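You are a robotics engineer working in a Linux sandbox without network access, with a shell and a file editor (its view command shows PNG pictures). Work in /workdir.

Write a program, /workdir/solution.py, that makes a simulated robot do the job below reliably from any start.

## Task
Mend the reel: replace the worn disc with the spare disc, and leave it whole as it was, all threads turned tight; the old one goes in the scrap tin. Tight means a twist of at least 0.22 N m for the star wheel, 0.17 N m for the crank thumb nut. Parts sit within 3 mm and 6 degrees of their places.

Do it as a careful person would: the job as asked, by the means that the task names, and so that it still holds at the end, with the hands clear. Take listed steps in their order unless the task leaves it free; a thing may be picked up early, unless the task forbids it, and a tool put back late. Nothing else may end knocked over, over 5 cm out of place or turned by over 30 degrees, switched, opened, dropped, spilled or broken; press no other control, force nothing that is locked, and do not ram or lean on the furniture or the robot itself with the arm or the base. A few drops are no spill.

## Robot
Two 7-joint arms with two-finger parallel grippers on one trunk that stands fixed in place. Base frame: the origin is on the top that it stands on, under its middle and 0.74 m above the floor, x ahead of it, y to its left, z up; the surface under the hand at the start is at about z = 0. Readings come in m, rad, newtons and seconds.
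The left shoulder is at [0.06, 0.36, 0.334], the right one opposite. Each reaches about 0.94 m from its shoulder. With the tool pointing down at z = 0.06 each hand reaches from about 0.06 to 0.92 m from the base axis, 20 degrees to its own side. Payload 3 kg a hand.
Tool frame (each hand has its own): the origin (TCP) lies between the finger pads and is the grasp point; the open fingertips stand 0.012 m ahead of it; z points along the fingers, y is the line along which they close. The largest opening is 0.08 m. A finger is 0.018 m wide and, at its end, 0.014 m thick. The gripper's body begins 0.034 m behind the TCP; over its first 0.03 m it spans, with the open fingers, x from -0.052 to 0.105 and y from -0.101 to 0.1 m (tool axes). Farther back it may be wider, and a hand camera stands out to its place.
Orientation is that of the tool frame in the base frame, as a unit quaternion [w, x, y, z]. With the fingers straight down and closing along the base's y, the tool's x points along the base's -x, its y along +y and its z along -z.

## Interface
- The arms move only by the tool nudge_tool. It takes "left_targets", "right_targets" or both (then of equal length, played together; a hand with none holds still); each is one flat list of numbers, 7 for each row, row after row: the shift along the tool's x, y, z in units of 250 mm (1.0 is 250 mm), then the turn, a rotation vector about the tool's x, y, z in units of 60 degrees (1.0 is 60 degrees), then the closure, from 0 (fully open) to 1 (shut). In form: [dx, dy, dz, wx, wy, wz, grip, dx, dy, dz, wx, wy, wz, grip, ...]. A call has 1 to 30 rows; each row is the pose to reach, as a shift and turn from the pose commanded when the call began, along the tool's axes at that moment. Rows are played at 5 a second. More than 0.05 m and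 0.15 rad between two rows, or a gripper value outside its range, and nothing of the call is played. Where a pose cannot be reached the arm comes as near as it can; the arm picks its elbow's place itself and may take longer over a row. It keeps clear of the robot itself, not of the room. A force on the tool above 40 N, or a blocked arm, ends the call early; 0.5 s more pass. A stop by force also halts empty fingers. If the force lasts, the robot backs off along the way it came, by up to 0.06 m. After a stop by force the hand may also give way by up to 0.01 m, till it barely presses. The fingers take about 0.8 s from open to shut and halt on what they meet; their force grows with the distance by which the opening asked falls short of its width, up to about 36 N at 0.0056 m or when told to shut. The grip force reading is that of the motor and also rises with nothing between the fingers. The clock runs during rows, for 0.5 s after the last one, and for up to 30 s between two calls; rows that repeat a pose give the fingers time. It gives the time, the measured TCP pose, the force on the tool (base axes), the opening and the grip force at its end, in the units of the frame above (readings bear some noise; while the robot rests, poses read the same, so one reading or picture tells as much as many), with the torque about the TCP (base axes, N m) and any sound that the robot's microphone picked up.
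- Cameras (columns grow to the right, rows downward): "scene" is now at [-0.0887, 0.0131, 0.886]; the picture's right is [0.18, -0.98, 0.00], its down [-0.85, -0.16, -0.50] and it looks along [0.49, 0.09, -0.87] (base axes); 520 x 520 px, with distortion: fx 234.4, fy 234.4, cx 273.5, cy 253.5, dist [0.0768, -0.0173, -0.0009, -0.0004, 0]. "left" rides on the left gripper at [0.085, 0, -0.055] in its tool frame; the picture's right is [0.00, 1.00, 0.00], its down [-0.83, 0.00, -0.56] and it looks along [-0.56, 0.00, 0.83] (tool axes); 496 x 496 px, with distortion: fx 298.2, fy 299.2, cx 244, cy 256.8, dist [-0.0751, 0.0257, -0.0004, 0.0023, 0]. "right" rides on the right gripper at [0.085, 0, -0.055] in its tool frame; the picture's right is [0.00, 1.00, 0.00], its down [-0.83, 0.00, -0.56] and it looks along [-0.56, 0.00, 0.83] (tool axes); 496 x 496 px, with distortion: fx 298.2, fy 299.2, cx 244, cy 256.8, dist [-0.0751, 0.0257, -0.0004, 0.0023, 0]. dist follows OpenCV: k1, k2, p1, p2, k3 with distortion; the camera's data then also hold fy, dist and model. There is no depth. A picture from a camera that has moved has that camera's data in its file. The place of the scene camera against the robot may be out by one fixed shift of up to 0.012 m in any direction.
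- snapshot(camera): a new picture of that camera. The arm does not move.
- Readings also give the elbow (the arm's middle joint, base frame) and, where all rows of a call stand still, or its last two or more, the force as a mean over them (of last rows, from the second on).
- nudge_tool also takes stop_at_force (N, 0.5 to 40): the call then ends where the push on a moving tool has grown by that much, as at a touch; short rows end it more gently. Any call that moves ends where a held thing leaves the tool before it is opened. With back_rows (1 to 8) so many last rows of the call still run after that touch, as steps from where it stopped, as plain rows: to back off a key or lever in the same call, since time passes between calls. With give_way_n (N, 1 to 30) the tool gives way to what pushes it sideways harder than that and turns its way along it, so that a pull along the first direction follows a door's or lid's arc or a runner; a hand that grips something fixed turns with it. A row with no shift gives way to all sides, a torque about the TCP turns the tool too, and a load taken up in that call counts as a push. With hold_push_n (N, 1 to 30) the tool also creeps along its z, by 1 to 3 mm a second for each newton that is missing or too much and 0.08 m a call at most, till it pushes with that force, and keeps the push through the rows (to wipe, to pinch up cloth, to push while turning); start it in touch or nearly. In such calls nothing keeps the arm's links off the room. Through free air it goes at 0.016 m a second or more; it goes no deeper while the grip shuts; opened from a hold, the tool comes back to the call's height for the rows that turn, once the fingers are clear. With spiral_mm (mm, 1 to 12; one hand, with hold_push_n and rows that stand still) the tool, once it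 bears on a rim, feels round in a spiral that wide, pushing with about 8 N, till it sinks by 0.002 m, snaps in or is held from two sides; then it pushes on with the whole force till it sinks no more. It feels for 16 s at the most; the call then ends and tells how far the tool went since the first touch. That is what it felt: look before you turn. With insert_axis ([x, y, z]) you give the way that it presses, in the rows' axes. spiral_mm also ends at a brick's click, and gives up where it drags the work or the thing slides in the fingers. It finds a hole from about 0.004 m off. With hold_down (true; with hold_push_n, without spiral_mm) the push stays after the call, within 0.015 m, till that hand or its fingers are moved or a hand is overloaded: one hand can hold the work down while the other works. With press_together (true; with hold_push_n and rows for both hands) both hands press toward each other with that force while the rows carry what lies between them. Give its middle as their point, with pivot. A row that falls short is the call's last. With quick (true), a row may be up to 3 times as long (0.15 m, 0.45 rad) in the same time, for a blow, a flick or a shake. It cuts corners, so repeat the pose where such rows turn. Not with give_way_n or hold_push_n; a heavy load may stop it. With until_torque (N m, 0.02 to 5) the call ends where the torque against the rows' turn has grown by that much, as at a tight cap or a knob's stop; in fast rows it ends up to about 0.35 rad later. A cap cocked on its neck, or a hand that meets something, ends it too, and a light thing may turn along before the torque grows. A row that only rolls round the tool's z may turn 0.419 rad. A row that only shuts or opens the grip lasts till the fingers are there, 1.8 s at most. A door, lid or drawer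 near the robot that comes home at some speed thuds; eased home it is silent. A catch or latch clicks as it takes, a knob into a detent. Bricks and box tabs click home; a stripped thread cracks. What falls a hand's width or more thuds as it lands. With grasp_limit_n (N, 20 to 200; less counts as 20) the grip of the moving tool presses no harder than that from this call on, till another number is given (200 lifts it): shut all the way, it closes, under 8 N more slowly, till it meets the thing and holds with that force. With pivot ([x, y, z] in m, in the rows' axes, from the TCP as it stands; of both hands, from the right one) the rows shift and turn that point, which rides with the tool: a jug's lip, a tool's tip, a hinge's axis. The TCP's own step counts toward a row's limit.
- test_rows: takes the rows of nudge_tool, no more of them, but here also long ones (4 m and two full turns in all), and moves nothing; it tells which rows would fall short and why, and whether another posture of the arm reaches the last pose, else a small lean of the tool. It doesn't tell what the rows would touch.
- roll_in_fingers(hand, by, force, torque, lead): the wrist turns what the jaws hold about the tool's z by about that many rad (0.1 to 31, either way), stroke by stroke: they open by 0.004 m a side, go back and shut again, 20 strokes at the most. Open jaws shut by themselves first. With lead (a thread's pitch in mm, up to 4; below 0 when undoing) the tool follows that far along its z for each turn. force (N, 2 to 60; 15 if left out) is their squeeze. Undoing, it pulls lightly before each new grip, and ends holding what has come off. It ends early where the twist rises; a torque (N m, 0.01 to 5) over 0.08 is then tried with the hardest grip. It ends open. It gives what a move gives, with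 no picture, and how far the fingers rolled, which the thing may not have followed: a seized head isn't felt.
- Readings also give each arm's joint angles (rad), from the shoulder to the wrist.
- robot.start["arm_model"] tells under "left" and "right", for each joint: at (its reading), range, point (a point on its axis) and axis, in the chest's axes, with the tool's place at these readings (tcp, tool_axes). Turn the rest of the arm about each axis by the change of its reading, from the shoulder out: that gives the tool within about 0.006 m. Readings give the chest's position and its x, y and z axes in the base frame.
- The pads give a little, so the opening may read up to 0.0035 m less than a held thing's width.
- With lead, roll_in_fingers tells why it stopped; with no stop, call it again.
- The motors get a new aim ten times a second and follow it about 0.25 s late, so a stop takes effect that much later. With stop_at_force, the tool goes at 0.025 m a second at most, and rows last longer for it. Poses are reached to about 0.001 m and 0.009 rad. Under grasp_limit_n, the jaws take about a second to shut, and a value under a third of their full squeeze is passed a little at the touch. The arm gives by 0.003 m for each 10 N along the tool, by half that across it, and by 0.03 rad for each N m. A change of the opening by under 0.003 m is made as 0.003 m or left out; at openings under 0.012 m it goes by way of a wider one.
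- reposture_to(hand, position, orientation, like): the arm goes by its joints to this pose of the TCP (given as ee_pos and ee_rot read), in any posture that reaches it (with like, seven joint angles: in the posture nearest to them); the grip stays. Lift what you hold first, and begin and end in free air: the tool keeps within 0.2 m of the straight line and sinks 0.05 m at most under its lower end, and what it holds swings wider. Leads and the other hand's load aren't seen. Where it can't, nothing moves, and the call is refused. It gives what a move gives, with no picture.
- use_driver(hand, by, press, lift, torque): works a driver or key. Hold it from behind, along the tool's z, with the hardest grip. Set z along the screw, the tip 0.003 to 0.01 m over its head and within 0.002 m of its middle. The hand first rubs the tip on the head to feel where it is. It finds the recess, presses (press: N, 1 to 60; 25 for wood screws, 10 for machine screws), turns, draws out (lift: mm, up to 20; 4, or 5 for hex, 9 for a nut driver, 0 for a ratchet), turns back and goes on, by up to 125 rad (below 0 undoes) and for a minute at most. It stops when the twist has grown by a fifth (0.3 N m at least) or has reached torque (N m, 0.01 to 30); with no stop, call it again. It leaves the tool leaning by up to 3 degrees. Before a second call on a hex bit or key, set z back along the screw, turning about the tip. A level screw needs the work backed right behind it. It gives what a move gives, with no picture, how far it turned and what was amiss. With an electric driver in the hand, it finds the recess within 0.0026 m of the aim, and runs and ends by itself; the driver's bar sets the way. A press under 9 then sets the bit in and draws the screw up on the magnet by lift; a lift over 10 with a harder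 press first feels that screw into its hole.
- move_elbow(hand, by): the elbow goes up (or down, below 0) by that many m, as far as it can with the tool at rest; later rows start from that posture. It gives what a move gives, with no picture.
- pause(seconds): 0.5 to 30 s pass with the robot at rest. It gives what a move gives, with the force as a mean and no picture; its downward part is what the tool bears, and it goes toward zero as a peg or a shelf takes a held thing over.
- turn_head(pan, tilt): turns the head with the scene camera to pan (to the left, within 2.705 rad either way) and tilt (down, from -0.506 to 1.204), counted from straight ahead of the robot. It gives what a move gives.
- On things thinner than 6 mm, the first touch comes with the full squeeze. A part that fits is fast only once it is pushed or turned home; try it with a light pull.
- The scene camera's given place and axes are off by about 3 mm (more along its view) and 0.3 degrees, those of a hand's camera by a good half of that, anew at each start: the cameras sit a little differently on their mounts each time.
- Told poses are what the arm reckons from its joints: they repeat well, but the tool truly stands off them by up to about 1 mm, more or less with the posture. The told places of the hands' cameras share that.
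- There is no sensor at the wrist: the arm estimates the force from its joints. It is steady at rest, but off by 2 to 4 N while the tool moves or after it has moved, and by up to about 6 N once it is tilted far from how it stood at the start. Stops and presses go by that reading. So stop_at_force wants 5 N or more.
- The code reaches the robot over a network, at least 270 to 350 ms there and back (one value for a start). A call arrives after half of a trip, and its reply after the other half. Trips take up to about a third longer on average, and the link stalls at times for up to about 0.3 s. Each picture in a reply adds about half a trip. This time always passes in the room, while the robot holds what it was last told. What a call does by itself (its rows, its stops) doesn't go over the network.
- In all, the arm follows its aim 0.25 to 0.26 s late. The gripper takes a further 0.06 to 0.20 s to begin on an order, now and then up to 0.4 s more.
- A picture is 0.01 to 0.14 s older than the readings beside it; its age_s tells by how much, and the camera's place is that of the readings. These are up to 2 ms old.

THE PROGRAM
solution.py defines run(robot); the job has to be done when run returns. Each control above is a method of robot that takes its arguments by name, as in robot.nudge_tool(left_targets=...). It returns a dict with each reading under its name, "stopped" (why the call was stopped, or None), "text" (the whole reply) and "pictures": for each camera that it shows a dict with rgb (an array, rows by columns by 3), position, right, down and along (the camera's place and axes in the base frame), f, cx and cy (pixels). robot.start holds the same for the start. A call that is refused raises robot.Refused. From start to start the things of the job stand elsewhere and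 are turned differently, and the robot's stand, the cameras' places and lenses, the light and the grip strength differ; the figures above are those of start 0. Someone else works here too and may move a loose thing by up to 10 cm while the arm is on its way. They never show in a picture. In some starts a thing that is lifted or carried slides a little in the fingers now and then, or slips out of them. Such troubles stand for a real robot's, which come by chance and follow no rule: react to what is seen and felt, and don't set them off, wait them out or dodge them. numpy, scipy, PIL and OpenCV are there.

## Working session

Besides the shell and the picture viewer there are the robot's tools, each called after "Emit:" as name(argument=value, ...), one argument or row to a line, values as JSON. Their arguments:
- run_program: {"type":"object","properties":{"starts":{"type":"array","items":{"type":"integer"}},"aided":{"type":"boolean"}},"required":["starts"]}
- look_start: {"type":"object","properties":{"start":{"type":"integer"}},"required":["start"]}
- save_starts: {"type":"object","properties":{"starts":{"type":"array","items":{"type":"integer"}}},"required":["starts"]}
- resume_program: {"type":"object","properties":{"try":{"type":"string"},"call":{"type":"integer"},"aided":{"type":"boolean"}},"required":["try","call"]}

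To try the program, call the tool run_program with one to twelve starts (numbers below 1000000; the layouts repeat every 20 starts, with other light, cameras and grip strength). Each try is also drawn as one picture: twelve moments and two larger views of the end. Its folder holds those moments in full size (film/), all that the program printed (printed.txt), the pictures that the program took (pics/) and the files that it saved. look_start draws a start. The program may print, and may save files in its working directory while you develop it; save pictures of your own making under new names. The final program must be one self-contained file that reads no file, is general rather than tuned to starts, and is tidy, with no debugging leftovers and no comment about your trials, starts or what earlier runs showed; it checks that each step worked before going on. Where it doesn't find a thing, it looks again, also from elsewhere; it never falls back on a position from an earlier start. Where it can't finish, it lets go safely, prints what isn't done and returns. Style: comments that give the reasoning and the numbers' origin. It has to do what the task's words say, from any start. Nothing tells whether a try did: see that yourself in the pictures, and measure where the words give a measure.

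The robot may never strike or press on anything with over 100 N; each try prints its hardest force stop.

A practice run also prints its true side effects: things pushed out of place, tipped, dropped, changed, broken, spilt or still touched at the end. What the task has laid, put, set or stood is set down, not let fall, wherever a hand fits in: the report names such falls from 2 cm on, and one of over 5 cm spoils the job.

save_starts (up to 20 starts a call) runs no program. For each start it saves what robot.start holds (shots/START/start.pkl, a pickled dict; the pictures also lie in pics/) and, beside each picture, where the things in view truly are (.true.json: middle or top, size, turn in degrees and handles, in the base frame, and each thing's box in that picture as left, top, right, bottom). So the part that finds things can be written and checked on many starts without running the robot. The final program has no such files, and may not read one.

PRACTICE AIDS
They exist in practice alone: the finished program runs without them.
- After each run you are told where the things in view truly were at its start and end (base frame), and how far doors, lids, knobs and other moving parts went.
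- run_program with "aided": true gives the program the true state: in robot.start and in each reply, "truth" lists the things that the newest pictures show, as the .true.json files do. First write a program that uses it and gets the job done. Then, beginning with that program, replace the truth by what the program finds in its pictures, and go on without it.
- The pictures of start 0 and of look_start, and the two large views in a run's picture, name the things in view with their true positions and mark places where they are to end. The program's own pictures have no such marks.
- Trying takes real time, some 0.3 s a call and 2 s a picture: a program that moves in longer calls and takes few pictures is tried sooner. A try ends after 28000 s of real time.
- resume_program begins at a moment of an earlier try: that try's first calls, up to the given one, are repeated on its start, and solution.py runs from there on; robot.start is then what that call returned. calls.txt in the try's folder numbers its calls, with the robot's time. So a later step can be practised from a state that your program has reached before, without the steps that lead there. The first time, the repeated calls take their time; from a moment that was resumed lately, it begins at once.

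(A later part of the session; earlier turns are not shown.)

```bash
cd /workdir && cat src/d_see.py
```

```text
# ---------------------------------------------------------------------------------------------
# Seeing. Steel mirrors whatever is round it and the light changes, so things are found by their
# outlines. Each is drawn as a few convex bodies, given by their corners.

def level(outline, z):
    return np.c_[outline, np.full(len(outline), z)] * MM


def mark(outline, z):
    """A line on a face; it is drawn a hair above it, so that the face does not hide it."""
    return [level(outline, z + 0.2)]


def prism(outline, bottom, top):
    return [np.vstack([level(outline, bottom), level(outline, top)]), level(outline, top + 0.1)]


def ring(radius, x=0, y=0):
    return circle(x, y, radius, 36)


def turned(profile, x=0, y=0):
    """A body from the lathe, by its (radius, height) pairs."""
    return [np.vstack([level(ring(radius, x, y), z) for radius, z in profile])]


def rounded(x, y, radius):
    return cv2.convexHull(np.vstack([circle(a, b, radius) for a, b in
                                     box(radius - x, x - radius, radius - y, y - radius)]).astype(np.float32))[:, 0]


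def mirrored(half):
    return np.array(half + [(x, -y) for x, y in half[::-1] if y], float)


NUT_SHAPE = turned([(11.5, 0), (13, 11.5), (11.5, 14), (7, 16)])
STAR_ARMS = [body @ spin(a).T for a in range(0, 360, 72) for body in prism(mirrored([(8, 5), (26, 3), (27, 1.5)]), 0, 9)]
SHAPES = {
    NUT: NUT_SHAPE,
    CRANK: prism(mirrored([(-41, 0), (-34, 9), (-6, 11), (9, 11), (61, 7), (65, 0)]), 0, 8.7)
    + mark(box(-3.5, 3.5, -3.5, 3.5), 8.7)
    + turned([(9.7, 9), (9.7, 18.5), (6, 23)], -31) + mark(ring(6, -31), 23)
    + turned([(8.5, 9), (10.5, 26), (9.3, 36), (6.5, 39)], 52.8),
    STAR: STAR_ARMS + prism(ring(11.5), 0, 11) + mark(ring(5.3), 11),
    SLEEVE: prism(ring(8.5), 0, 16) + mark(ring(5.3), 16),
    COVER: prism(ring(27.5), 0, 25.5) + prism(ring(12.5), 25.5, 36.5) + mark(ring(5.3), 36.5),
    PLATE: prism(ring(22.8), 0, 7.3) + prism(ring(10.3), 7.3, 16) + mark(ring(5.3), 16),
    WORN: prism(ring(22.8), 0, 8.8) + mark(ring(5.5), 8.8),
    SPARE: prism(ring(22.6), 0, 9.2) + mark(ring(5.5), 9.2),
    TIN: mark(rounded(54, 44, 10), 27),
    REEL: mark(box(-74, 74, -44, 116), 12) + prism(box(-42, 42, 75, 97), 12, 81)
    + prism(ring(51, 0, 16), 20, 89) + [body + NUT.seat * UP for body in NUT_SHAPE],
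    LEAFLET: [np.vstack([level(box(-210, 210, -96.5, 96.5), 0), level(box(-210, 210, 56, 58), 265)])],
}


def fallen(part, shape, grip, release, period):
    """A part that has fallen over, as a thing of its own."""
    corners = np.vstack(shape) / MM
    solid = cv2.convexHull(corners[:, :2].astype(np.float32))[:, 0], corners[:, 2].max()
    thing = Thing(f'fallen {part.name}', [solid], grip=grip, period=period, upright=part, release=release)
    SHAPES[thing] = shape
    return thing


def on_side(part, point, width, side=1, period=360):
    """The origin is under this point on the axis of a round stretch, `width` across, and x points to
    the part's top. From one lean to the other the hand brings it to 20 degrees off upright."""
    axes = np.array([[0, side, 0], [0, 0, side], [1, 0, 0]])
    shape = [(body - point) @ axes + width / 2 * UP for body in SHAPES[part] if np.ptp(body[:, 2])]
    grip = Grip((0, 0, max(width / 2, 0.0138)), width, width + 0.015, LEAN, 180)
    return fallen(part, shape, grip, grip.varied(BACK_LEAN), period)


def upturned(part, shape, at, width):
    """This needs 110 degrees for the same, which brings the hand nearly level, 55 mm up."""
    grip = Grip(at, width, width + 0.015, BACK_LEAN)
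    return fallen(part, shape, grip, Grip((0, 0, 0.055), width, grip.opening, 85), part.period)


# The poses other than upright in which parts come to rest. The crank has two sides and is taken by
# its knob, the star by two of its tips.
FALLEN_SLEEVE = on_side(SLEEVE, 0.008 * UP, 0.017, period=180)
ON_SIDE = [FALLEN_SLEEVE, on_side(NUT, 0.008 * UP, 0.025), on_side(COVER, 0.013 * UP, 0.055),
           *(on_side(CRANK, np.array([0.0528, 0, 0.026]), 0.021, side) for side in (1, -1))]
UPTURNED = {thing.upright: thing for thing in (
    upturned(NUT, turned([(7, 0), (11.5, 2), (13, 4.5), (11.5, 16)]), (0, 0, 0.013), 0.024),
    upturned(STAR, [arm + 2 * MM * UP for arm in STAR_ARMS] + mark(ring(5.3), 11), (0.008, 0, 0.013), 0.052),
    upturned(PLATE, prism(ring(22.8), 8.7, 16) + mark(ring(5.3), 16), (0, 0, 0.013), 0.045),
    upturned(COVER, prism(ring(27.5), 11, 36.5), (0, 0, 0.024), 0.055))}
FALLEN = [*ON_SIDE, *UPTURNED.values()]
# The sleeve is as long as it is thick; only the gleam along it tells which way it lies.
SHAPES[FALLEN_SLEEVE] += [level(np.array([(-6, y), (6, y)]), 17.2) for y in (-2.5, 2.5)]
# Some things are full of lines, but only their outlines part grey or brass from wood. This is the
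# weight that edges in colour get for them against edges in brightness.
BY_COLOUR = {TIN: 1.0, LEAFLET: 0.5, FALLEN_SLEEVE: 0.7}
# A finger in tool axes, counted from its pad's face: the pad, and the shank that leans outward.
FINGER = [prism(box(-9, 9, 0, 14), -6, 12)[0],
          np.vstack([level(box(-9, 9, 5, 15), -6), level(box(-10, 10, 16, 29), -34)])]
# The four edges of the black pad that the camera sees against something brighter, end to end.
PAD_EDGES = MM * np.array([[(6.67, -0.16, 10.89), (7.75, 9.69, 10.17)], [(7.75, 9.69, 10.17), (8.09, 9.46, -5.32)],
                           [(8.59, 8.07, -5.80), (-8.70, 8.08, -5.75)], [(-8.70, 8.08, -5.75), (-9.19, 0.25, -5.32)]])
# The round things have like outlines, so in a search their colour must fit as well: bounds on how
# much brighter, and how much redder, each is than the wood round it (in logarithms).
COLOURS = {SPARE: ((-0.1, 9), (-0.1, 9)), WORN: ((-9, -0.3), (-0.5, 9)), PLATE: ((-0.3, 9), (-9, -0.15)),
           COVER: ((-9, 9), (-9, -0.45)), NUT: ((-9, -0.4), (-0.55, 9)), SLEEVE: ((-9, 9), (0.1, 9)),
           TIN: ((-9, 9), (-9, -0.25))}
FOUND = 0.25    # an outline scores 0.3 to 0.7 on its thing, and under 0.22 on grain and shadows


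def bodies_of(thing, place):
    turn = spin(place.yaw).T
    return [body @ turn + place.at for body in SHAPES[thing]]


def on_both_fingers(points, p, axes, opening):
    return [p + (points + [0, opening / 2, 0]) * [1, side, 1] @ axes.T for side in (-1, 1)]


def doubled_across(ways):
    """What edge_field holds on edges that run these ways."""
    x, y = ways.T
    return np.c_[y * y - x * x, -2 * x * y].astype(np.float32)


def edge_field(tone, faint):
    """Each edge as its direction doubled, so that dark on bright and bright on dark are alike, and
    scaled to 1 on its crest, so that all count the same if they change by over `faint` a pixel."""
    dx, dy = (np.atleast_3d(cv2.Sobel(tone, cv2.CV_32F, *order)) / 8 for order in ((1, 0), (0, 1)))
    xx, yy, xy = (dx * dx).mean(2), (dy * dy).mean(2), (dx * dy).mean(2)
    return np.dstack([xx - yy, 2 * xy]) / (cv2.dilate(xx + yy, np.ones((5, 5))) + faint ** 2)[..., None]


class View:
    """A picture without its distortion, and the edges in it."""

    def __init__(self, picture, shift=0.0):
        self.eye = np.array(picture['position']) + shift
        self.axes = np.c_[picture['right'], picture['down'], picture['along']]
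        self.focus = np.array([picture['f'], picture['fy']])
        self.middle = np.array([picture['cx'], picture['cy']])
        lens = np.r_[np.c_[np.diag(self.focus), self.middle], [[0, 0, 1]]], np.array(picture['dist'], float)
        self.rgb = cv2.undistort(picture['rgb'], *lens)
        self.open = cv2.erode(cv2.undistort(np.ones(self.rgb.shape[:2], np.uint8), *lens), np.ones((5, 5)),
                              borderValue=0)
        # In logarithms, light and colour cast only add a constant.
        self.tone = np.log(cv2.GaussianBlur(self.rgb.astype(np.float32), (0, 0), 0.9) + 15)
        self.warmth = cv2.GaussianBlur(self.tone[..., 0] - self.tone[..., 2], (0, 0), 0.8)
        self.edges = edge_field(self.tone, 0.025)
        self.warmth_edges = edge_field(self.warmth, 0.03)

    def project(self, points):
        local = (points - self.eye) @ self.axes
        return (local[..., :2] / np.maximum(local[..., 2:], 0.01) * self.focus + self.middle).astype(np.float32)

    def pixel_size(self, point):
        return np.linalg.norm(point - self.eye) / self.focus[0]

    def mask(self, bodies):
        mask = np.zeros_like(self.open)
        for body in bodies:
            if ((body - self.eye) @ self.axes[:, 2]).min() > 0.01:
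                cv2.fillConvexPoly(mask, cv2.convexHull(np.rint(self.project(body)).astype(np.int32)), 1)
        return mask

    def without(self, bodies):
        """The same picture with these bodies blanked out."""
        view = copy(self)
        view.open = self.open * (1 - cv2.dilate(self.mask(bodies), np.ones((5, 5))))
        return view

    def colour(self, bodies):
        """How much brighter and redder the bodies are than their surroundings."""
        inside = self.mask(bodies)
        around = cv2.dilate(inside, np.ones((31, 31))) - cv2.dilate(inside, np.ones((9, 9)))
        return [np.median(image[inside * self.open > 0]) - np.median(image[around * self.open > 0])
                for image in (self.tone.mean(2), self.warmth)]

    def outline(self, bodies, spacing=3.0):
        """Points along the outlines, and their doubled directions in the picture. Seen from above,
        a body hides whatever is within it and not higher."""
        hulls, points, ways, owners = [], [], [], []
        for owner, body in enumerate(bodies):
            pixels = self.project(body)
            order = cv2.convexHull(pixels, returnPoints=False).ravel()
            order = np.r_[order, order[0]]
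            sides = np.diff(pixels[order], axis=0)
            lengths = np.linalg.norm(sides, axis=1) + 1e-6
            hulls.append((pixels[order[:-1]], sides / lengths[:, None], body[:, 2].max()))
            run = np.r_[0, np.cumsum(lengths)]
            stops = np.arange(spacing / 2, run[-1], spacing)
            side = np.searchsorted(run, stops) - 1
            # Equal steps in the picture are equal steps in inverse depth.
            depth = (body[order] - self.eye) @ self.axes[:, 2]
            share = (stops - run[side]) / lengths[side]
            share = share * depth[side] / (share * depth[side] + (1 - share) * depth[side + 1])
            points.append(body[order[side]] + share[:, None] * np.diff(body[order], axis=0)[side])
            ways.append(hulls[-1][1][side])
            owners += [owner] * len(stops)
        points, ways, owners = np.vstack(points), np.vstack(ways), np.array(owners)
        pixels, shown = self.project(points), np.ones(len(points), bool)
        for owner, (corners, sides, top) in enumerate(hulls):
            inward = sides @ [[0, 1], [-1, 0]]
            inside = (pixels @ inward.T - (corners * inward).sum(1)).min(1) > -0.7
            shown &= ~(inside & (points[:, 2] < top + 1e-5) & (owners != owner))
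        return points[shown], doubled_across(ways[shown])

    def field(self, thing, blur):
        """The edges to match a thing against, and as a third layer what is in sight."""
        share = BY_COLOUR.get(thing, 0.0)
        edges = (share * self.warmth_edges + (1 - share) * self.edges) * self.open[..., None]
        field = np.dstack([edges, self.open])
        return cv2.GaussianBlur(field, (0, 0), blur) if blur else field


def sample(image, pixels):
    return cv2.remap(image, pixels, None, cv2.INTER_LINEAR)


def steps(reach, step):
    return np.linspace(-reach, reach, 2 * int(np.ceil(reach / step)) + 1)


def radius_of(thing):
    return np.linalg.norm(np.vstack(SHAPES[thing])[:, :2], axis=1).max()


def agreement(field, pixels, doubled, needed):
    """For each row of pixels, how well the edges there run the right way, from -1 to 1. A scrap of
    an outline fits anywhere, so the score falls off if less than the share `needed` is in sight."""
    found = sample(field, pixels)
    return (found[..., :2] * doubled).sum((1, 2)) / np.maximum(found[..., 2].sum(1), needed * len(doubled))


def best_match(view, field, thing, guess, reach, turn, step, needed):
    """Try a grid of places, `step` apart; the best, with its score."""
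    shifts = np.array([(x, y, 0) for x in steps(reach, step) for y in steps(reach, step)])
    best = -1.0, guess
    for yaw in guess.yaw + steps(min(turn, thing.period / 2), np.degrees(1.5 * step / radius_of(thing))):
        points, doubled = view.outline(bodies_of(thing, Place(guess.at, yaw)))
        scores = agreement(field, view.project(points + shifts[:, None]), doubled, needed)
        if scores.max() > best[0]:
            best = float(scores.max()), Place(guess.at + shifts[scores.argmax()], yaw)
    return best


def match(view, thing, guess, reach, turn, needed=0.35):
    """From coarse to fine, each pass within a step and a half of the one before."""
    for blur in (2.0, 1.0, 0.0):
        step = max(blur, 0.3) * view.pixel_size(guess.at)
        score, guess = best_match(view, view.field(thing, blur), thing, guess, reach, turn, step, needed)
        reach, turn = 1.5 * step, np.degrees(2 * step / radius_of(thing))
    return score, guess


def find(view, thing, guess, reach, turn, least=FOUND):
    """The thing's place within `reach` and `turn` of a guess, or None."""
    score, place = match(view, thing, guess, reach, turn)
    return place if score > least else None


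def candidates(view, thing, spots, reach):
    """Search for the whole outline round each of these spots; the best few, as (score, place)."""
    field = view.field(thing, 2.0)
    rough = [best_match(view, field, thing, Place(spot), reach, 180, 2 * view.pixel_size(spot), 0.9)
             for spot in spots]
    fine = [match(view, thing, place, 3 * view.pixel_size(place.at), 6, 0.9)
            for _, place in sorted(rough, key=itemgetter(0), reverse=True)[:5]]
    return sorted(fine, key=itemgetter(0), reverse=True)


def tinted_spots(view, thing):
    """Where the reel or the sleeve may be: under the three patches that are most like the one's blue
    side plate or the other's brass, in colour, width and height."""
    tint, cells, height = {REEL: (-1, 12, 0.089), SLEEVE: (1, 3, 0.012)}[thing]
    spots = grid((0.14, 0.9375), (-0.45, 0.46), 0.005, height).reshape(160, -1, 3)
    pixels = view.project(spots)
    likeness = tint * (sample(view.warmth, pixels) - np.median(view.warmth)) * sample(view.open, pixels)
    likeness = cv2.blur(likeness, (cells, cells))
    for _ in range(3):
        best = spots.reshape(-1, 3)[likeness.argmax()]
        yield best * [1, 1, 0]
        likeness[np.linalg.norm(spots - best, axis=2) < 0.01 * cells] = -1


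def likeliest(view, thing, spots, reach, least):
    """The best fit of a thing round these spots, standing or fallen, as (pose, place); or None."""
    fits = [(score, pose, place) for pose in (thing, *(lying for lying in ON_SIDE if lying.upright is thing))
            for score, place in candidates(view, pose, spots, reach) if score > least]
    for _, pose, place in sorted(fits, key=itemgetter(0), reverse=True):
        if all(low < value < high for (low, high), value in
               zip(COLOURS.get(thing, ()), view.colour(bodies_of(pose, place)))):
            return pose, place
    return None


def find_anywhere(view, thing):
    """The likeliest place of a thing on the part of the bench that is in the picture, or None."""
    if thing in (REEL, SLEEVE):
        spots, reach = list(tinted_spots(view, thing)), min(thing.radius, 0.04)
    elif thing is LEAFLET:
        spots, reach = grid((0.25, 0.9), (-0.4, 0.45), 0.2), 0.1
    else:   # up to 37 degrees from straight down, where little is hidden
        spots, reach = grid((0.12, 0.97), (-0.42, 0.45), 0.06), 0.03
        spots = spots[np.linalg.norm((spots - view.eye)[:, :2], axis=1) < 0.75 * view.eye[2]]
    # Somewhere in a whole picture a plain outline scores up to 0.37 by chance, an intricate one 0.2.
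    # The sleeve's is faint from afar, but little else has its colour.
    least = {REEL: 0.28, CRANK: 0.28, STAR: 0.28, SLEEVE: 0.22}.get(thing, 0.38)
    fit = likeliest(view, thing, spots, reach, least)
    return fit and fit[1]


def camera_shift(view, p, axes, opening):
    """How the camera sits off its told place, in tool axes, judged by where it sees the pads. It
    may be 5 mm off, and this tells it to 0.3 mm. None if the pads do not stand out."""
    along = np.linspace(0.12, 0.88, 10)[:, None, None]
    edges = np.hstack(on_both_fingers(PAD_EDGES[:, 0] * (1 - along) + PAD_EDGES[:, 1] * along, p, axes, opening))
    ways = view.project(edges[-1]) - view.project(edges[0])
    doubled = np.tile(doubled_across(ways / np.linalg.norm(ways, axis=1)[:, None]), (len(along), 1))
    shift = np.zeros(3)
    for reach, step, blur in ((7, 0.6, 2.0), (1.2, 0.2, 1.0), (0.5, 0.1, 0.0)):
        shifts = shift + np.stack(np.meshgrid(*[steps(reach, step) * MM] * 3), -1).reshape(-1, 3)
        pixels = view.project(edges.reshape(-1, 3) - (shifts @ axes.T)[:, None])
        scores = agreement(view.field(None, blur), pixels, doubled, 1.0)
        shift = shifts[scores.argmax()]
    return shift if scores.max() > 0.45 else None
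```

```bash
cd /workdir && sed -n 1,360p src/e_job.py
```

```text
# ---------------------------------------------------------------------------------------------
# The job

def lookouts(near):
    """Spots from over which the camera sees all that the arm can reach, the nearest first."""
    return sorted(grid((0.28, 0.8), (-0.24, 0.3), 0.24), key=lambda spot: np.linalg.norm(spot - near))


class Job:
    def __init__(self, robot):
        self.robot = robot
        self.arm = Arm(robot, 'right')
        self.bench = Bench(self.arm)
        self.places = self.bench.places
        self.missing = {}                   # things to search for, each with where to begin
        self.settled = []                   # parts that are where they are to end
        self.held = self.grip = None        # the part in the hand, and how it sits there
        self.tin_leans = list(ANY_LEAN)     # in the order in which to try them
        self.way = None                     # the latest approach
        self.ceiling = HOVER                # where the hand came down from, and goes back up to
        self.camera_shifts = []

    @property
    def shaft(self):
        return self.places[REEL].at

    def load(self):
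        """Where the held part is."""
        p, axes = self.arm.measured()
        return Place(p + axes @ self.grip.anchor, heading_of(axes) + self.grip.twist)

    # Getting about

    def swing(self, way):
        """High over everything to above a pose; whether the robot can come down to it from there."""
        self.arm.rise(self.ceiling)
        now = np.array(self.arm.read('joint angles'))
        if not self.bench.clear_swing(now, way.angles):
            detours = (via for via in self.bench.overlooks(way.above, 0.5)
                       if self.bench.clear_swing(now, via.angles) and self.bench.clear_swing(via.angles, way.angles))
            via = next(detours, None)
            if via is None or not self.arm.swing(via.above, via.axes, via.angles):
                return False
            self.ceiling = via.above[2]
        if not self.arm.swing(way.above, way.axes, way.angles):
            return False
        self.ceiling = way.above[2]
        return self.arm.can_follow(self.arm.line(way.p, 0.04))

    def glide(self, way):
        """The same by rows, low and level, as things should be carried."""
        arm, load = self.arm, np.zeros((0, 3))
        if self.held:
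            load = (np.vstack([self.load().at, *bodies_of(self.held, self.load())]) - arm.p) @ arm.axes
        poses = self.bench.low_road(way, load, self.held.radius if self.held else 0)
        if not (poses and arm.can_follow(poses + [(way.p, way.axes, arm.closure)])):
            return False
        self.ceiling = min(self.ceiling, way.above[2])
        arm.play(arm.line(poses[0][0], 0.04) + poses + poses[-1:])
        arm.swing(arm.p, arm.axes, np.array(arm.read('joint angles')))     # only ends the kept pose's drift
        self.ceiling = way.above[2]
        return True

    def untroubled_first(self, ways):
        troubled = []
        for way in ways:
            if any(np.linalg.norm(way.p - bad.p) < 0.02 and way.axes[:, 1] @ bad.axes[:, 1] > 0.8
                   for bad in self.bench.troubled):
                troubled.append(way)
            else:
                yield way
        yield from troubled

    def go_over(self, ways):
        """Get to above the first of these poses that the robot can come down to; None if none."""
        ways, again = tee(islice(self.untroubled_first(ways), 10))
        rather, otherwise = (self.glide, self.swing) if self.held else (self.swing, self.glide)
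        way = next(filter(rather, ways), None) or next(filter(otherwise, again), None)
        self.way = way or self.way
        return way

    def go_to_reel(self, part, grip, headings):
        way = self.go_over(self.bench.at_reel(part, grip, headings))
        if way is None:
            raise Trouble(f'the hand cannot get to the seat of the {part.name}')
        return way

    # Looking

    def look(self):
        """A picture from the hand. While the jaws are wide open it also tells how the camera sits."""
        picture = self.robot.snapshot(camera='right')['pictures']['right']
        hand = (*self.arm.measured(), self.arm.read('opening'))
        if hand[2] > 0.078:
            shift = camera_shift(View(picture), *hand)
            if shift is not None:
                self.camera_shifts.append(shift)
        view = View(picture, hand[1] @ np.median(self.camera_shifts or [np.zeros(3)], axis=0))
        return view.without(body for piece in FINGER for body in on_both_fingers(piece, *hand))

    def look_from(self, ways):
        way = self.go_over(ways)
        if way is None:
            raise Trouble('the hand cannot get over the bench')
        if abs(way.p[2] - self.arm.p[2]) > MM:
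            self.arm.move(way.p)
        return self.look()

    def look_down(self, at, height=0.48):
        """From 0.48 m the picture takes in 0.4 m all round."""
        return self.look_from(self.bench.overlooks(at, height))

    def look_at_shaft(self, headings):
        """With upright fingers over the shaft, the camera sees the stack at a slant."""
        way = self.go_to_reel(NUT, NUT.grip, headings)
        self.arm.move(np.r_[way.p[:2], 0.23])
        return self.look()

    def all_but(self, thing, view):
        """Blank out whatever may hide a thing that is on the bench, or be taken for it. The tin
        stays, as the thing may lie in it."""
        others = {**self.places, self.held: self.load()} if self.held else self.places
        return view.without(body for other, place in others.items() if other not in (thing, TIN)
                            for body in bodies_of(other, place))

    def sight(self, thing, reach=0.012):
        """Check that a thing on the bench is about where it was, and note just where."""
        place = find(self.all_but(thing, self.look()), thing, self.places[thing], reach, 15)
        if place is None:
            raise Trouble(f'the {thing.name} is not where it was')
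        self.places[thing] = place
        return place

    def sight_on_shaft(self, part, turn=15):
        """Check that a part is on the shaft, from another side too if need be; its direction."""
        guess, aside = self.places[part], heading_of(self.arm.axes) + np.array([60, -60])
        place = (find(self.look(), part, guess, 2 * MM, turn)
                 or find(self.look_at_shaft(aside), part, guess, 2 * MM, turn))
        if place is None:
            raise Trouble(f'the {part.name} is not to be seen on the shaft')
        return place.yaw

    def search(self, thing, spots):
        """Look for a loose thing from over each spot in turn; a closer look has to bear it out."""
        far, near = (0.3, 0.2) if thing in SMALL else (0.48, 0.3)
        for spot in spots:
            rough = find_anywhere(self.all_but(thing, self.look_down(spot, far)), thing)
            fit = rough and likeliest(self.all_but(thing, self.look_down(rough.at, near)), thing, [rough.at],
                                      0.06 if thing is CRANK else 0.012, 0.33)
            if fit:
                pose, place = fit
                self.places[pose] = place
                if thing is not TIN and self.bench.in_tin(pose):
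                    place.at[2] = TIN_FLOOR
                return True
        return False

    def search_shaft(self, part):
        """A part that slips over the shaft slides down to its seat, its thread or a ledge."""
        view = self.look_at_shaft(ANY_HEADING)
        heights = [THREADS[part].start] if part in THREADS else np.arange(part.seat, STUD_TOP, 2 * MM)
        score, place = max((match(view, part, Place(self.shaft + z * UP), MM, 180) for z in heights),
                           key=itemgetter(0))
        if score > FOUND:
            z = place.at[2] if place.at[2] > heights[0] + 5 * MM else heights[0]
            self.places[part] = Place(self.shaft + z * UP, place.yaw)
        return score > FOUND

    def lose(self, thing):
        self.missing[thing.upright or thing] = self.places.pop(thing).at

    def take_stock(self):
        """Look over the loose things, and go after any that has slipped or that someone has moved."""
        loose = [thing for thing in self.places if thing not in (REEL, LEAFLET) and not self.bench.on_reel(thing)]
        while loose:
            first, middle = loose[0], self.places[loose[0]].at
            view = self.look_down(middle, 0.44)
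            for thing in [other for other in loose if np.linalg.norm(self.places[other].at - middle) < 0.25]:
                place = find(self.all_but(thing, view), thing, self.places[thing], 0.012, 15, 0.3)
                if place:
                    self.places[thing] = place
                    loose.remove(thing)
            if first in loose:
                self.lose(first)
                loose.remove(first)
        for thing, near in list(self.missing.items()):
            over_shaft = np.linalg.norm((near - self.shaft)[:2]) < 0.03
            if not (self.search(thing, [near]) or over_shaft and self.search_shaft(thing)
                    or self.search(thing, lookouts(near))):
                raise Trouble(f'the {thing.name} is nowhere to be seen')
            del self.missing[thing]

    def scenes(self):
        """Pictures of the scene camera; the arm may hide things in one, so it moves between them."""
        yield View(self.robot.start['pictures']['scene'])
        for spot in ((0.3, -0.35), (0.7, -0.35)):
            self.look_down(np.array(spot))
            yield View(self.robot.snapshot(camera='scene')['pictures']['scene'])

    def find_leaflet(self):
        """It is the one tall thing that the arm must keep off. The scene camera places it to 20 mm,
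        and from 0.62 m up all of it is in the hand's picture."""
        rough = next(filter(None, (find_anywhere(scene, LEAFLET) for scene in self.scenes())), None)
        if rough:
            self.places[LEAFLET] = find(self.look_down(rough.at, 0.62), LEAFLET, rough, 0.03, 5, 0.38) or rough

    def find_reel(self):
        spots = list(tinted_spots(next(self.scenes()), REEL))
        views = (self.look_down(spot) for spot in spots + lookouts(spots[0]))
        reel = next(filter(None, (find_anywhere(view, REEL) for view in views)), None)
        if reel is None:
            raise Trouble('the reel is nowhere to be seen')
        self.places[REEL] = reel
        self.places.update({part: Place(reel.at + part.seat * UP, reel.yaw) for part in STACK})

    def find_shaft(self):
        """Two close looks at the nut and the crank, with opposite headings: what is left of the
        camera's error then cancels."""
        seen, ways = [], self.bench.overlooks(self.shaft, 0.33)
        for heading in self.arm.easy_heading(self.shaft) + np.array([90, -90, 60, -120, 120, -60]):
            view = self.look_from(sorted(ways, key=lambda way: abs(wrap(heading_of(way.axes) - heading))))
            nut = find(view, NUT, self.places[NUT], 8 * MM, 0)
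            crank = nut and find(view, CRANK, Place(nut.at + (CRANK.seat - NUT.seat) * UP), MM, 180)
            if crank:
                seen.append((nut.at * [1, 1, 0], spin(crank.yaw)[:, 0]))
            if len(seen) == 2:
                break
        else:
            raise Trouble('the nut and the crank are not to be seen on the reel')
        self.places[REEL].at, direction = np.mean(seen, axis=0)
        self.bench.crank_yaw = bearing(direction)
        self.places.update({part: Place(self.shaft + part.seat * UP, self.bench.crank_yaw) for part in STACK})

    def survey(self):
        self.look()
        self.find_leaflet()
        self.find_reel()
        self.find_shaft()
        self.missing = dict.fromkeys((TIN, SPARE), self.shaft - [0, 0.1, 0])
        self.take_stock()

    # Holding and letting go

    def close_on(self, part, grip, z):
        """Shut the jaws on a part whose underside is at height z."""
        # The pads have a recess, so they may read up to 5 mm less on the same part.
        if not -5 * MM < self.arm.jaws(0) - grip.width < 2.5 * MM:
            self.arm.jaws(grip.opening)
            raise Trouble(f'the jaws did not close on the {part.name}')
        p, axes = self.arm.measured()
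        self.held, self.grip = part, grip.shifted(axes.T @ UP * (z - (p + axes @ grip.anchor)[2]))

    def off_in_grip(self):
        """How far the camera sees the held part from where it is taken to be, in tool axes. Along
        their own line the jaws have centred it."""
        part, expected = self.held, self.load()
        seen = find(self.look(), part, expected, 6 * MM, 10, 0.2)    # the pads hide some of it
        if seen is None or part in (CRANK, STAR) and abs(seen.yaw - expected.yaw) > 5:
            raise Trouble(f'the {part.name} sits awry in the fingers')
        return self.arm.axes.T @ (seen.at - expected.at) * [1, 0, 1]

    def let_go(self, place=None, opening=None):
        self.places[self.held] = place or self.load()
        self.arm.jaws(opening or self.grip.opening)
        self.held = None

    def lower(self, z):
        """Down until the load bears, which should be with its underside at z. Gives the rest of
        the way that was not made. A stop high up is tried twice, since noise can cause one."""
        for _ in range(2):
            self.arm.feel(self.arm.p[2] + z - self.load().at[2] - 4 * MM)
            short = self.load().at[2] - z
            if short < 3 * MM:
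                break
        return short

    def set_down(self, retake):
        """Stand the held part on the bench, where the grip `retake` can get it again."""
        part = self.held
        way = self.go_over(self.bench.parkings(part, self.grip, retake))
        if way is None:
            raise Trouble(f'there is no room for the {part.name}')
        self.arm.move(way.p + 0.045 * UP)
        if abs(self.lower(0.0)) > 8 * MM:
            raise Trouble(f'something is in the way of the {part.name}')
        place = self.load()
        self.let_go(Place(place.at * [1, 1, 0], place.yaw))
        self.arm.move(self.arm.p + 0.05 * UP)
        self.sight(part)

    def pick_up(self, part, grips):
        """Take a part from the bench with the first of these grips that has room, and tell which."""
        for grip in grips:
            way = self.go_over(self.bench.on_bench(part, grip))
            if way:
                break
        else:
            raise Trouble(f'the hand cannot get at the {part.name}')
        arm, heading = self.arm, heading_of(way.axes)
        arm.jaws(grip.opening)
        arm.move(way.p + 0.05 * UP)     # still over any loose thing, wherever it may have been moved
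        place = self.sight(part)
        if part.period:
            heading += wrap(place.yaw - grip.twist - heading, part.period)
        axes = hand_axes(heading, grip.tilt)
        p = place.at - axes @ grip.anchor
        arm.steer(p + 0.035 * UP, axes)
        if not arm.feel(p[2]):
            if arm.p[2] > p[2] + 3 * MM:
                raise Trouble(f'the fingers met something over the {part.name}')
            arm.move(arm.p + MM * UP)
        self.sight(part, 4 * MM)
        self.close_on(part, grip, place.at[2])
        # The aim and the look at the grip each err by 0.5 mm, so up to there their mean is best.
        off = self.off_in_grip()
        self.grip = self.grip.shifted(off - np.clip(off / 2, -0.5 * MM, 0.5 * MM))
        del self.places[part]
        arm.move(arm.p + 0.04 * UP)
        return grip

    def get(self, part):
        """Have a part in the hand with the grip that it needs. Where that has no room, another one
        first moves it into the open."""
        needed = self.bench.fitting(part)
        if self.pick_up(part, [needed, *part.other_grips()]) is not needed:
            self.set_down(needed)
            self.pick_up(part, [needed])

    def stand_up(self, lying):
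        """Put a fallen part down nearly upright; it tips onto its foot by itself."""
        self.get(lying)
        way = self.go_over(self.bench.parkings(lying, lying.release, lying.release))
        if way is None:
            raise Trouble(f'there is no room to stand up the {lying.upright.name}')
        self.arm.move(way.p + 0.05 * UP)
        self.arm.feel(way.p[2] - 2 * MM)
        self.let_go()
        self.lose(lying)
        self.arm.feel(self.arm.p[2] + 0.05, 8)
        self.take_stock()

    def draw_out(self, part, at):
        """Put the shut fingers on a part that they cannot get round, and draw it into the open."""
        arm, way = self.arm, self.go_over(self.bench.touches(at))
        if way is None:
            raise Trouble(f'the hand cannot get at the {part.name}')
        arm.jaws(0)
        arm.move(way.p + 0.05 * UP)
        if not arm.feel(way.p[2] - 0.014):
            goal = arm.p + self.bench.opening_near(at, part.radius) - at
            arm.push(-UP, arm.line(goal, 5 * MM), stop_at_force=15)
        arm.feel(arm.p[2] + 0.05, 15)
        arm.jaws(part.grip.opening)

    # On the shaft

    def grip_on_reel(self, part, headings):
        grip = self.bench.fitting(part)
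```

```bash
cd /workdir && sed -n 361,700p src/e_job.py
```

```text
        way = self.go_to_reel(part, grip, headings)
        self.arm.move(np.r_[way.p[:2], 0.22])
        self.arm.jaws(grip.opening)
        z = self.places[part].at[2]
        if not any(self.arm.feel(way.p[2] + z - part.seat, force) for force in (8, 6)):
            raise Trouble(f'the fingers met something over the {part.name}')
        self.close_on(part, grip, z)

    def lift_off(self):
        """Draw the held part up the shaft, feeling round wherever its bore catches on a ledge."""
        arm = self.arm
        top = arm.p[2] + STUD_TOP + 0.014 - self.load().at[2]
        self.places.pop(self.held, None)
        for _ in range(5):
            if arm.p[2] > top or arm.feel(top, 6):
                return
            arm.spiral(UP)
        raise Lost(f'the {self.held.name} sticks on the shaft')

    def slide_on(self, z, slack):
        """Bring the held part down the shaft till its underside is at z, feeling round on each ledge."""
        for _ in range(5):
            if self.lower(z) < slack:
                return
            self.arm.spiral(-UP)
        raise Trouble(f'the {self.held.name} does not go down the shaft')

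    def offer(self, headings):
        """Hold the part just over the shaft, and check that it has not slid in the fingers."""
        part = self.held
        way = self.go_to_reel(part, self.grip, headings)
        self.arm.move(way.p + (STUD_TOP + 0.014 - part.seat) * UP)
        if np.linalg.norm(self.off_in_grip()) > 2.5 * MM:
            raise Trouble(f'the {part.name} slid in the fingers')

    # Threads

    def stroke_middle(self, part):
        if part is NUT:
            return self.headings(CRANK)[0]
        return self.arm.easy_heading(self.shaft)

    def feel_axis(self):
        """Shut jaws centre on a threaded part, which tells where the shaft is along their line."""
        line = self.arm.measured()[1][:, 1] * [1, 1, 0]
        off = line @ (self.load().at - self.shaft)
        self.places[REEL].at = self.shaft + 0.2 * np.clip(off, -1.5 * MM, 1.5 * MM) * line

    def regrip(self, part, back):
        """Open, roll back and shut again, on a part that the thread holds."""
        arm, z = self.arm, self.places[part].at[2]
        axes = hand_axes(heading_of(arm.axes) + back)
        p = self.shaft + z * UP - axes @ part.grip.anchor
        loose = 1 - part.grip.opening / 0.08
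        self.held = None
        arm.play([(arm.p, arm.axes, loose)] + [(q, turned, loose) for q, turned, _ in arm.roll(back)]
                 + [(p, axes, loose)] * 2)
        self.close_on(part, part.grip, z)
        self.feel_axis()

    def turn(self, part, angle, **options):
        """Turn the held part on its thread (above 0 undoes it), following its climb."""
        arm, thread, z = self.arm, THREADS[part], self.places[part].at[2]
        halfway = heading_of(arm.axes) + angle / 2

        def height(turn):
            return np.clip(z + turn * (thread.start - part.seat) / thread.length, part.seat, thread.start)

        whole = arm.play(arm.orbit(self.shaft, angle, height(angle) - z), **options)
        made = angle / 2 + wrap(heading_of(arm.axes) - halfway)
        self.places[part] = Place(self.shaft + height(made) * UP, self.load().yaw)
        return whole

    def turn_to_seat(self, part):
        thread = THREADS[part]
        return thread.length * (self.places[part].at[2] - part.seat) / (thread.start - part.seat)

    def comes_away(self):
        """A pull of 3 mm is 10 N on a thread that still holds, and the hand then hardly rises."""
        arm = self.arm
        low = np.r_[arm.p[:2], arm.measured()[0][2]]
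        arm.play([(low + 3 * MM * UP, arm.axes, arm.closure)] * 2)
        free = arm.measured()[0][2] - low[2] > 1.6 * MM and arm.feel(low[2] + 7 * MM, 6)
        if not free:
            arm.play([(low, arm.axes, arm.closure)] * 2)
        return free

    def take_hold(self, part, heading):
        """Grip a part that is on its thread, about this heading."""
        if part is STAR:
            self.go_to_reel(part, part.grip, [heading])
            self.arm.move(np.r_[self.arm.p[:2], 0.22])
            heading += wrap(self.sight_on_shaft(part, 36) - part.grip.twist - heading, part.period)
        self.grip_on_reel(part, [heading])

    def unscrew(self, part):
        thread = THREADS[part]
        self.take_hold(part, self.stroke_middle(part) - thread.sweep / 2)
        for _ in range(int(1.6 * thread.length / thread.sweep)):
            self.turn(part, thread.sweep)
            self.feel_axis()
            if self.turn_to_seat(part) > 0.7 * thread.length and self.comes_away():
                return
            self.regrip(part, -thread.sweep)
        raise Trouble(f'the {part.name} does not come off')

    def start_thread(self, part):
        """Lay the held part on its thread and give it a first stroke, till a pull finds it fast."""
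        thread = THREADS[part]
        for _ in range(4):
            self.offer([self.stroke_middle(part) + thread.sweep / 2])
            self.slide_on(thread.start, 1.5 * MM)
            self.arm.move(self.arm.p - MM * UP)     # about 3 N, to let the thread bite
            self.places[part] = Place(self.shaft + thread.start * UP)
            self.turn(part, -thread.sweep)
            if not self.comes_away():
                return
            self.lift_off()
        raise Trouble(f'the thread does not take the {part.name}')

    def nip_up(self, part):
        """Small steps, read at rest, till the twist is well over what is asked or the pads slip.
        At the seat it grows by 0.025 N m a degree or more."""
        readings = [self.arm.read('torque')[2]]
        for _ in range(12):
            self.turn(part, -3)
            readings.append(self.arm.read('torque')[2])
            if np.mean(readings[-2:]) > readings[0] + THREADS[part].tight + 0.1:
                return

    def released_twist(self, part):
        """The torque reading drifts by 0.1 N m and more as the arm moves, but hardly at rest. So
        the twist is what it drops by when only the jaws open; that errs by about 0.07 N m."""
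        loaded = self.arm.read('torque')[2]
        self.arm.jaws(part.grip.opening)
        return loaded - self.arm.read('torque')[2]

    def tighten(self, part):
        """Whole strokes till just before the seat, then short ones till the twist is there."""
        thread, twists = THREADS[part], [0.0] * 3
        first = self.stroke_middle(part) + thread.sweep / 2
        for _ in range(int(thread.length / thread.sweep) + 14):
            back = wrap(first - heading_of(self.arm.axes) - 120) + 120
            self.regrip(part, back - wrap(back, part.period) if part.period else back)
            free = min(self.turn_to_seat(part) - 15, thread.sweep)
            if free < 6:
                self.nip_up(part)
            elif self.turn(part, -free, until_torque=0.5):
                continue
            twists.append(self.released_twist(part))
            # One measure must pass the mark by far; several in a row, each after more turning, by less.
            if any(np.mean(twists[-count:]) > thread.tight + 0.3 / count ** 2 for count in (1, 2, 3)):
                break
        else:
            raise Trouble(f'the {part.name} does not get tight')
        if self.places[part].at[2] > part.seat + 2 * MM:
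            raise Trouble(f'the {part.name} binds above its seat')
        print(f'The {part.name} is tight at {max(twists):.2f} N m.')

    # The steps

    def headings(self, part):
        return [self.bench.crank_yaw - self.bench.fitting(part).twist] if part is CRANK else range(0, 360, 15)

    def remove(self, part):
        if part in THREADS:
            self.unscrew(part)
        else:
            self.grip_on_reel(part, self.headings(part))
        self.lift_off()
        self.off_in_grip()
        if part is not WORN:
            self.set_down(self.bench.fitting(part))

    def scrap(self, part):
        """Lay the disc in the tin. If the hand has no room there, take the disc with another lean."""
        if not self.bench.in_tin(part):
            if not self.held:
                grips = map(part.grip.varied, self.tin_leans)
                self.pick_up(part, (grip for grip in grips if any(self.bench.into_tin(grip))))
            way = self.go_over(self.bench.into_tin(self.grip))
            if way is None:
                self.tin_leans.sort(key=lambda tilt: tilt == self.grip.tilt)
                self.set_down(part.grip.varied(0))
                return
            self.lay_in_tin(way)
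        if self.bench.in_tin(part):
            del self.places[part]
            self.settled.append(part)

    def lay_in_tin(self, way):
        """The way leaves the rim only 4 mm, so it is planned anew if the tin is 3 mm off."""
        part, planned = self.held, self.places[TIN].at
        self.arm.move(way.p + 0.06 * UP)
        off = self.sight(TIN).at - planned
        if np.linalg.norm(off) > 3 * MM:
            return
        self.arm.move(way.p + off + 0.045 * UP)
        self.sight(TIN, 4 * MM)
        self.arm.feel(way.p[2] - MM)
        if self.load().at[2] > TIN_FLOOR + 0.016:
            raise Trouble('the hand met something over the tin')
        self.let_go(Place(self.load().at * [1, 1, 0] + TIN_FLOOR * UP), TIN_OPENING)
        self.arm.feel(self.arm.p[2] + 0.05)
        self.sight(TIN)
        self.sight(part, 0.03)

    def fit(self, part):
        if not self.bench.on_reel(part):
            self.get(part)
            if part in THREADS:
                self.start_thread(part)
        elif part in THREADS:
            self.take_hold(part, self.stroke_middle(part) - THREADS[part].sweep / 2)
        else:
            self.grip_on_reel(part, self.headings(part))
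            self.lift_off()
        if part in THREADS:
            self.tighten(part)
        else:
            self.offer(self.headings(part))
            self.slide_on(part.seat, 3 * MM)
        self.let_go(Place(self.shaft + part.seat * UP, self.load().yaw))
        self.arm.feel(0.22, 8)
        self.sight_on_shaft(part)
        # The task allows the crank 6 degrees, and the camera errs by under 1. The nut can drag it.
        if part in (CRANK, NUT) and abs(wrap(self.sight_on_shaft(CRANK) - self.bench.crank_yaw)) > 5:
            self.settled = [other for other in self.settled if other is not CRANK]
            raise Trouble('the crank has turned out of its place')
        self.settled.append(part)

    def check_tin(self):
        """Someone may have moved the tin since the disc went in."""
        self.take_stock()
        middle = self.places[TIN].at + TIN_FLOOR * UP
        if not find(self.look_down(middle, 0.3), WORN, Place(middle), 0.03, 0):
            self.settled.remove(WORN)
            self.missing[WORN] = middle
            raise Trouble('the worn disc is not in the tin')

    def next_step(self):
        """What is to do next follows from where the parts are; None when all of them are settled."""
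        for lying in FALLEN:
            if lying in self.places:
                return self.stand_up, lying
        due = next((part for part in REBUILD if part not in self.settled), None)
        for part in STACK:
            if self.bench.on_reel(part) and part is not due and part not in self.settled:
                return self.remove, part
        if WORN not in self.settled:
            return self.scrap, WORN
        return due and (self.fit, due)

    # When a step has gone wrong

    def get_clear(self, trouble):
        """Back the hand off. A part stays where it stands by itself; any other comes along."""
        arm, held = self.arm, self.held
        if held and (isinstance(trouble, Lost) or arm.read('opening') < self.grip.width / 2):
            self.let_go()
            self.lose(held)
        elif held in self.places:
            self.let_go(self.places[held])
        elif held and np.linalg.norm((self.load().at - self.shaft)[:2]) < 0.01:
            self.lift_off()
        arm.feel(max(arm.p[2], min(arm.p[2] + 0.06, self.ceiling)), 12)

    def recover(self, trouble):
        """Get back to an empty hand, with the place of every thing known. The next try comes from
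        another side, unless a slip was all."""
        if self.way and not isinstance(trouble, Lost):
            self.bench.troubled.append(self.way)
        self.get_clear(trouble)
        if self.held:
            self.set_down(WORN.grip.varied(0) if self.held is WORN else self.bench.fitting(self.held))
        self.take_stock()

    def mend(self):
        """The job has 15 to 17 steps; any one of them may go wrong six times."""
        trouble, todo, setbacks = None, None, Counter()
        for _ in range(80):
            try:
                if trouble:
                    self.recover(trouble)
                if self.bench.crank_yaw is None:
                    self.survey()
                trouble, todo = None, self.next_step()
                if todo is None:
                    self.check_tin()
                    return
                step, part = todo
                step(part)
            except (Trouble, self.robot.Refused) as setback:
                trouble = setback
                setbacks[todo] += 1
                if setbacks[todo] > 6:
                    raise
                print(f'Setback: {trouble}')
        raise Trouble('the steps lead nowhere')

    def give_up(self, trouble):
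        """Set down what the hand holds, or failing that let go of it where it is."""
        try:
            self.get_clear(trouble)
            if self.held:
                self.set_down(self.grip)
        except (Trouble, self.robot.Refused):
            if self.held:
                self.lower(0.0)
                self.let_go()

    def carry_out(self):
        try:
            # The left hand waits before its shoulder, over everything.
            Arm(self.robot, 'left').move(np.array([0.30, 0.50, 0.45]))
            self.mend()
            print('The reel is mended, and the worn disc is in the tin.')
        except (Trouble, self.robot.Refused) as trouble:
            left = [part.name for part in (WORN, *REBUILD) if part not in self.settled]
            print(f'Stopped, as {trouble}. Not in place: {", ".join(left) or "nothing"}.')
            self.give_up(trouble)
        self.arm.rise(self.ceiling)


def run(robot):
    Job(robot).carry_out()
```

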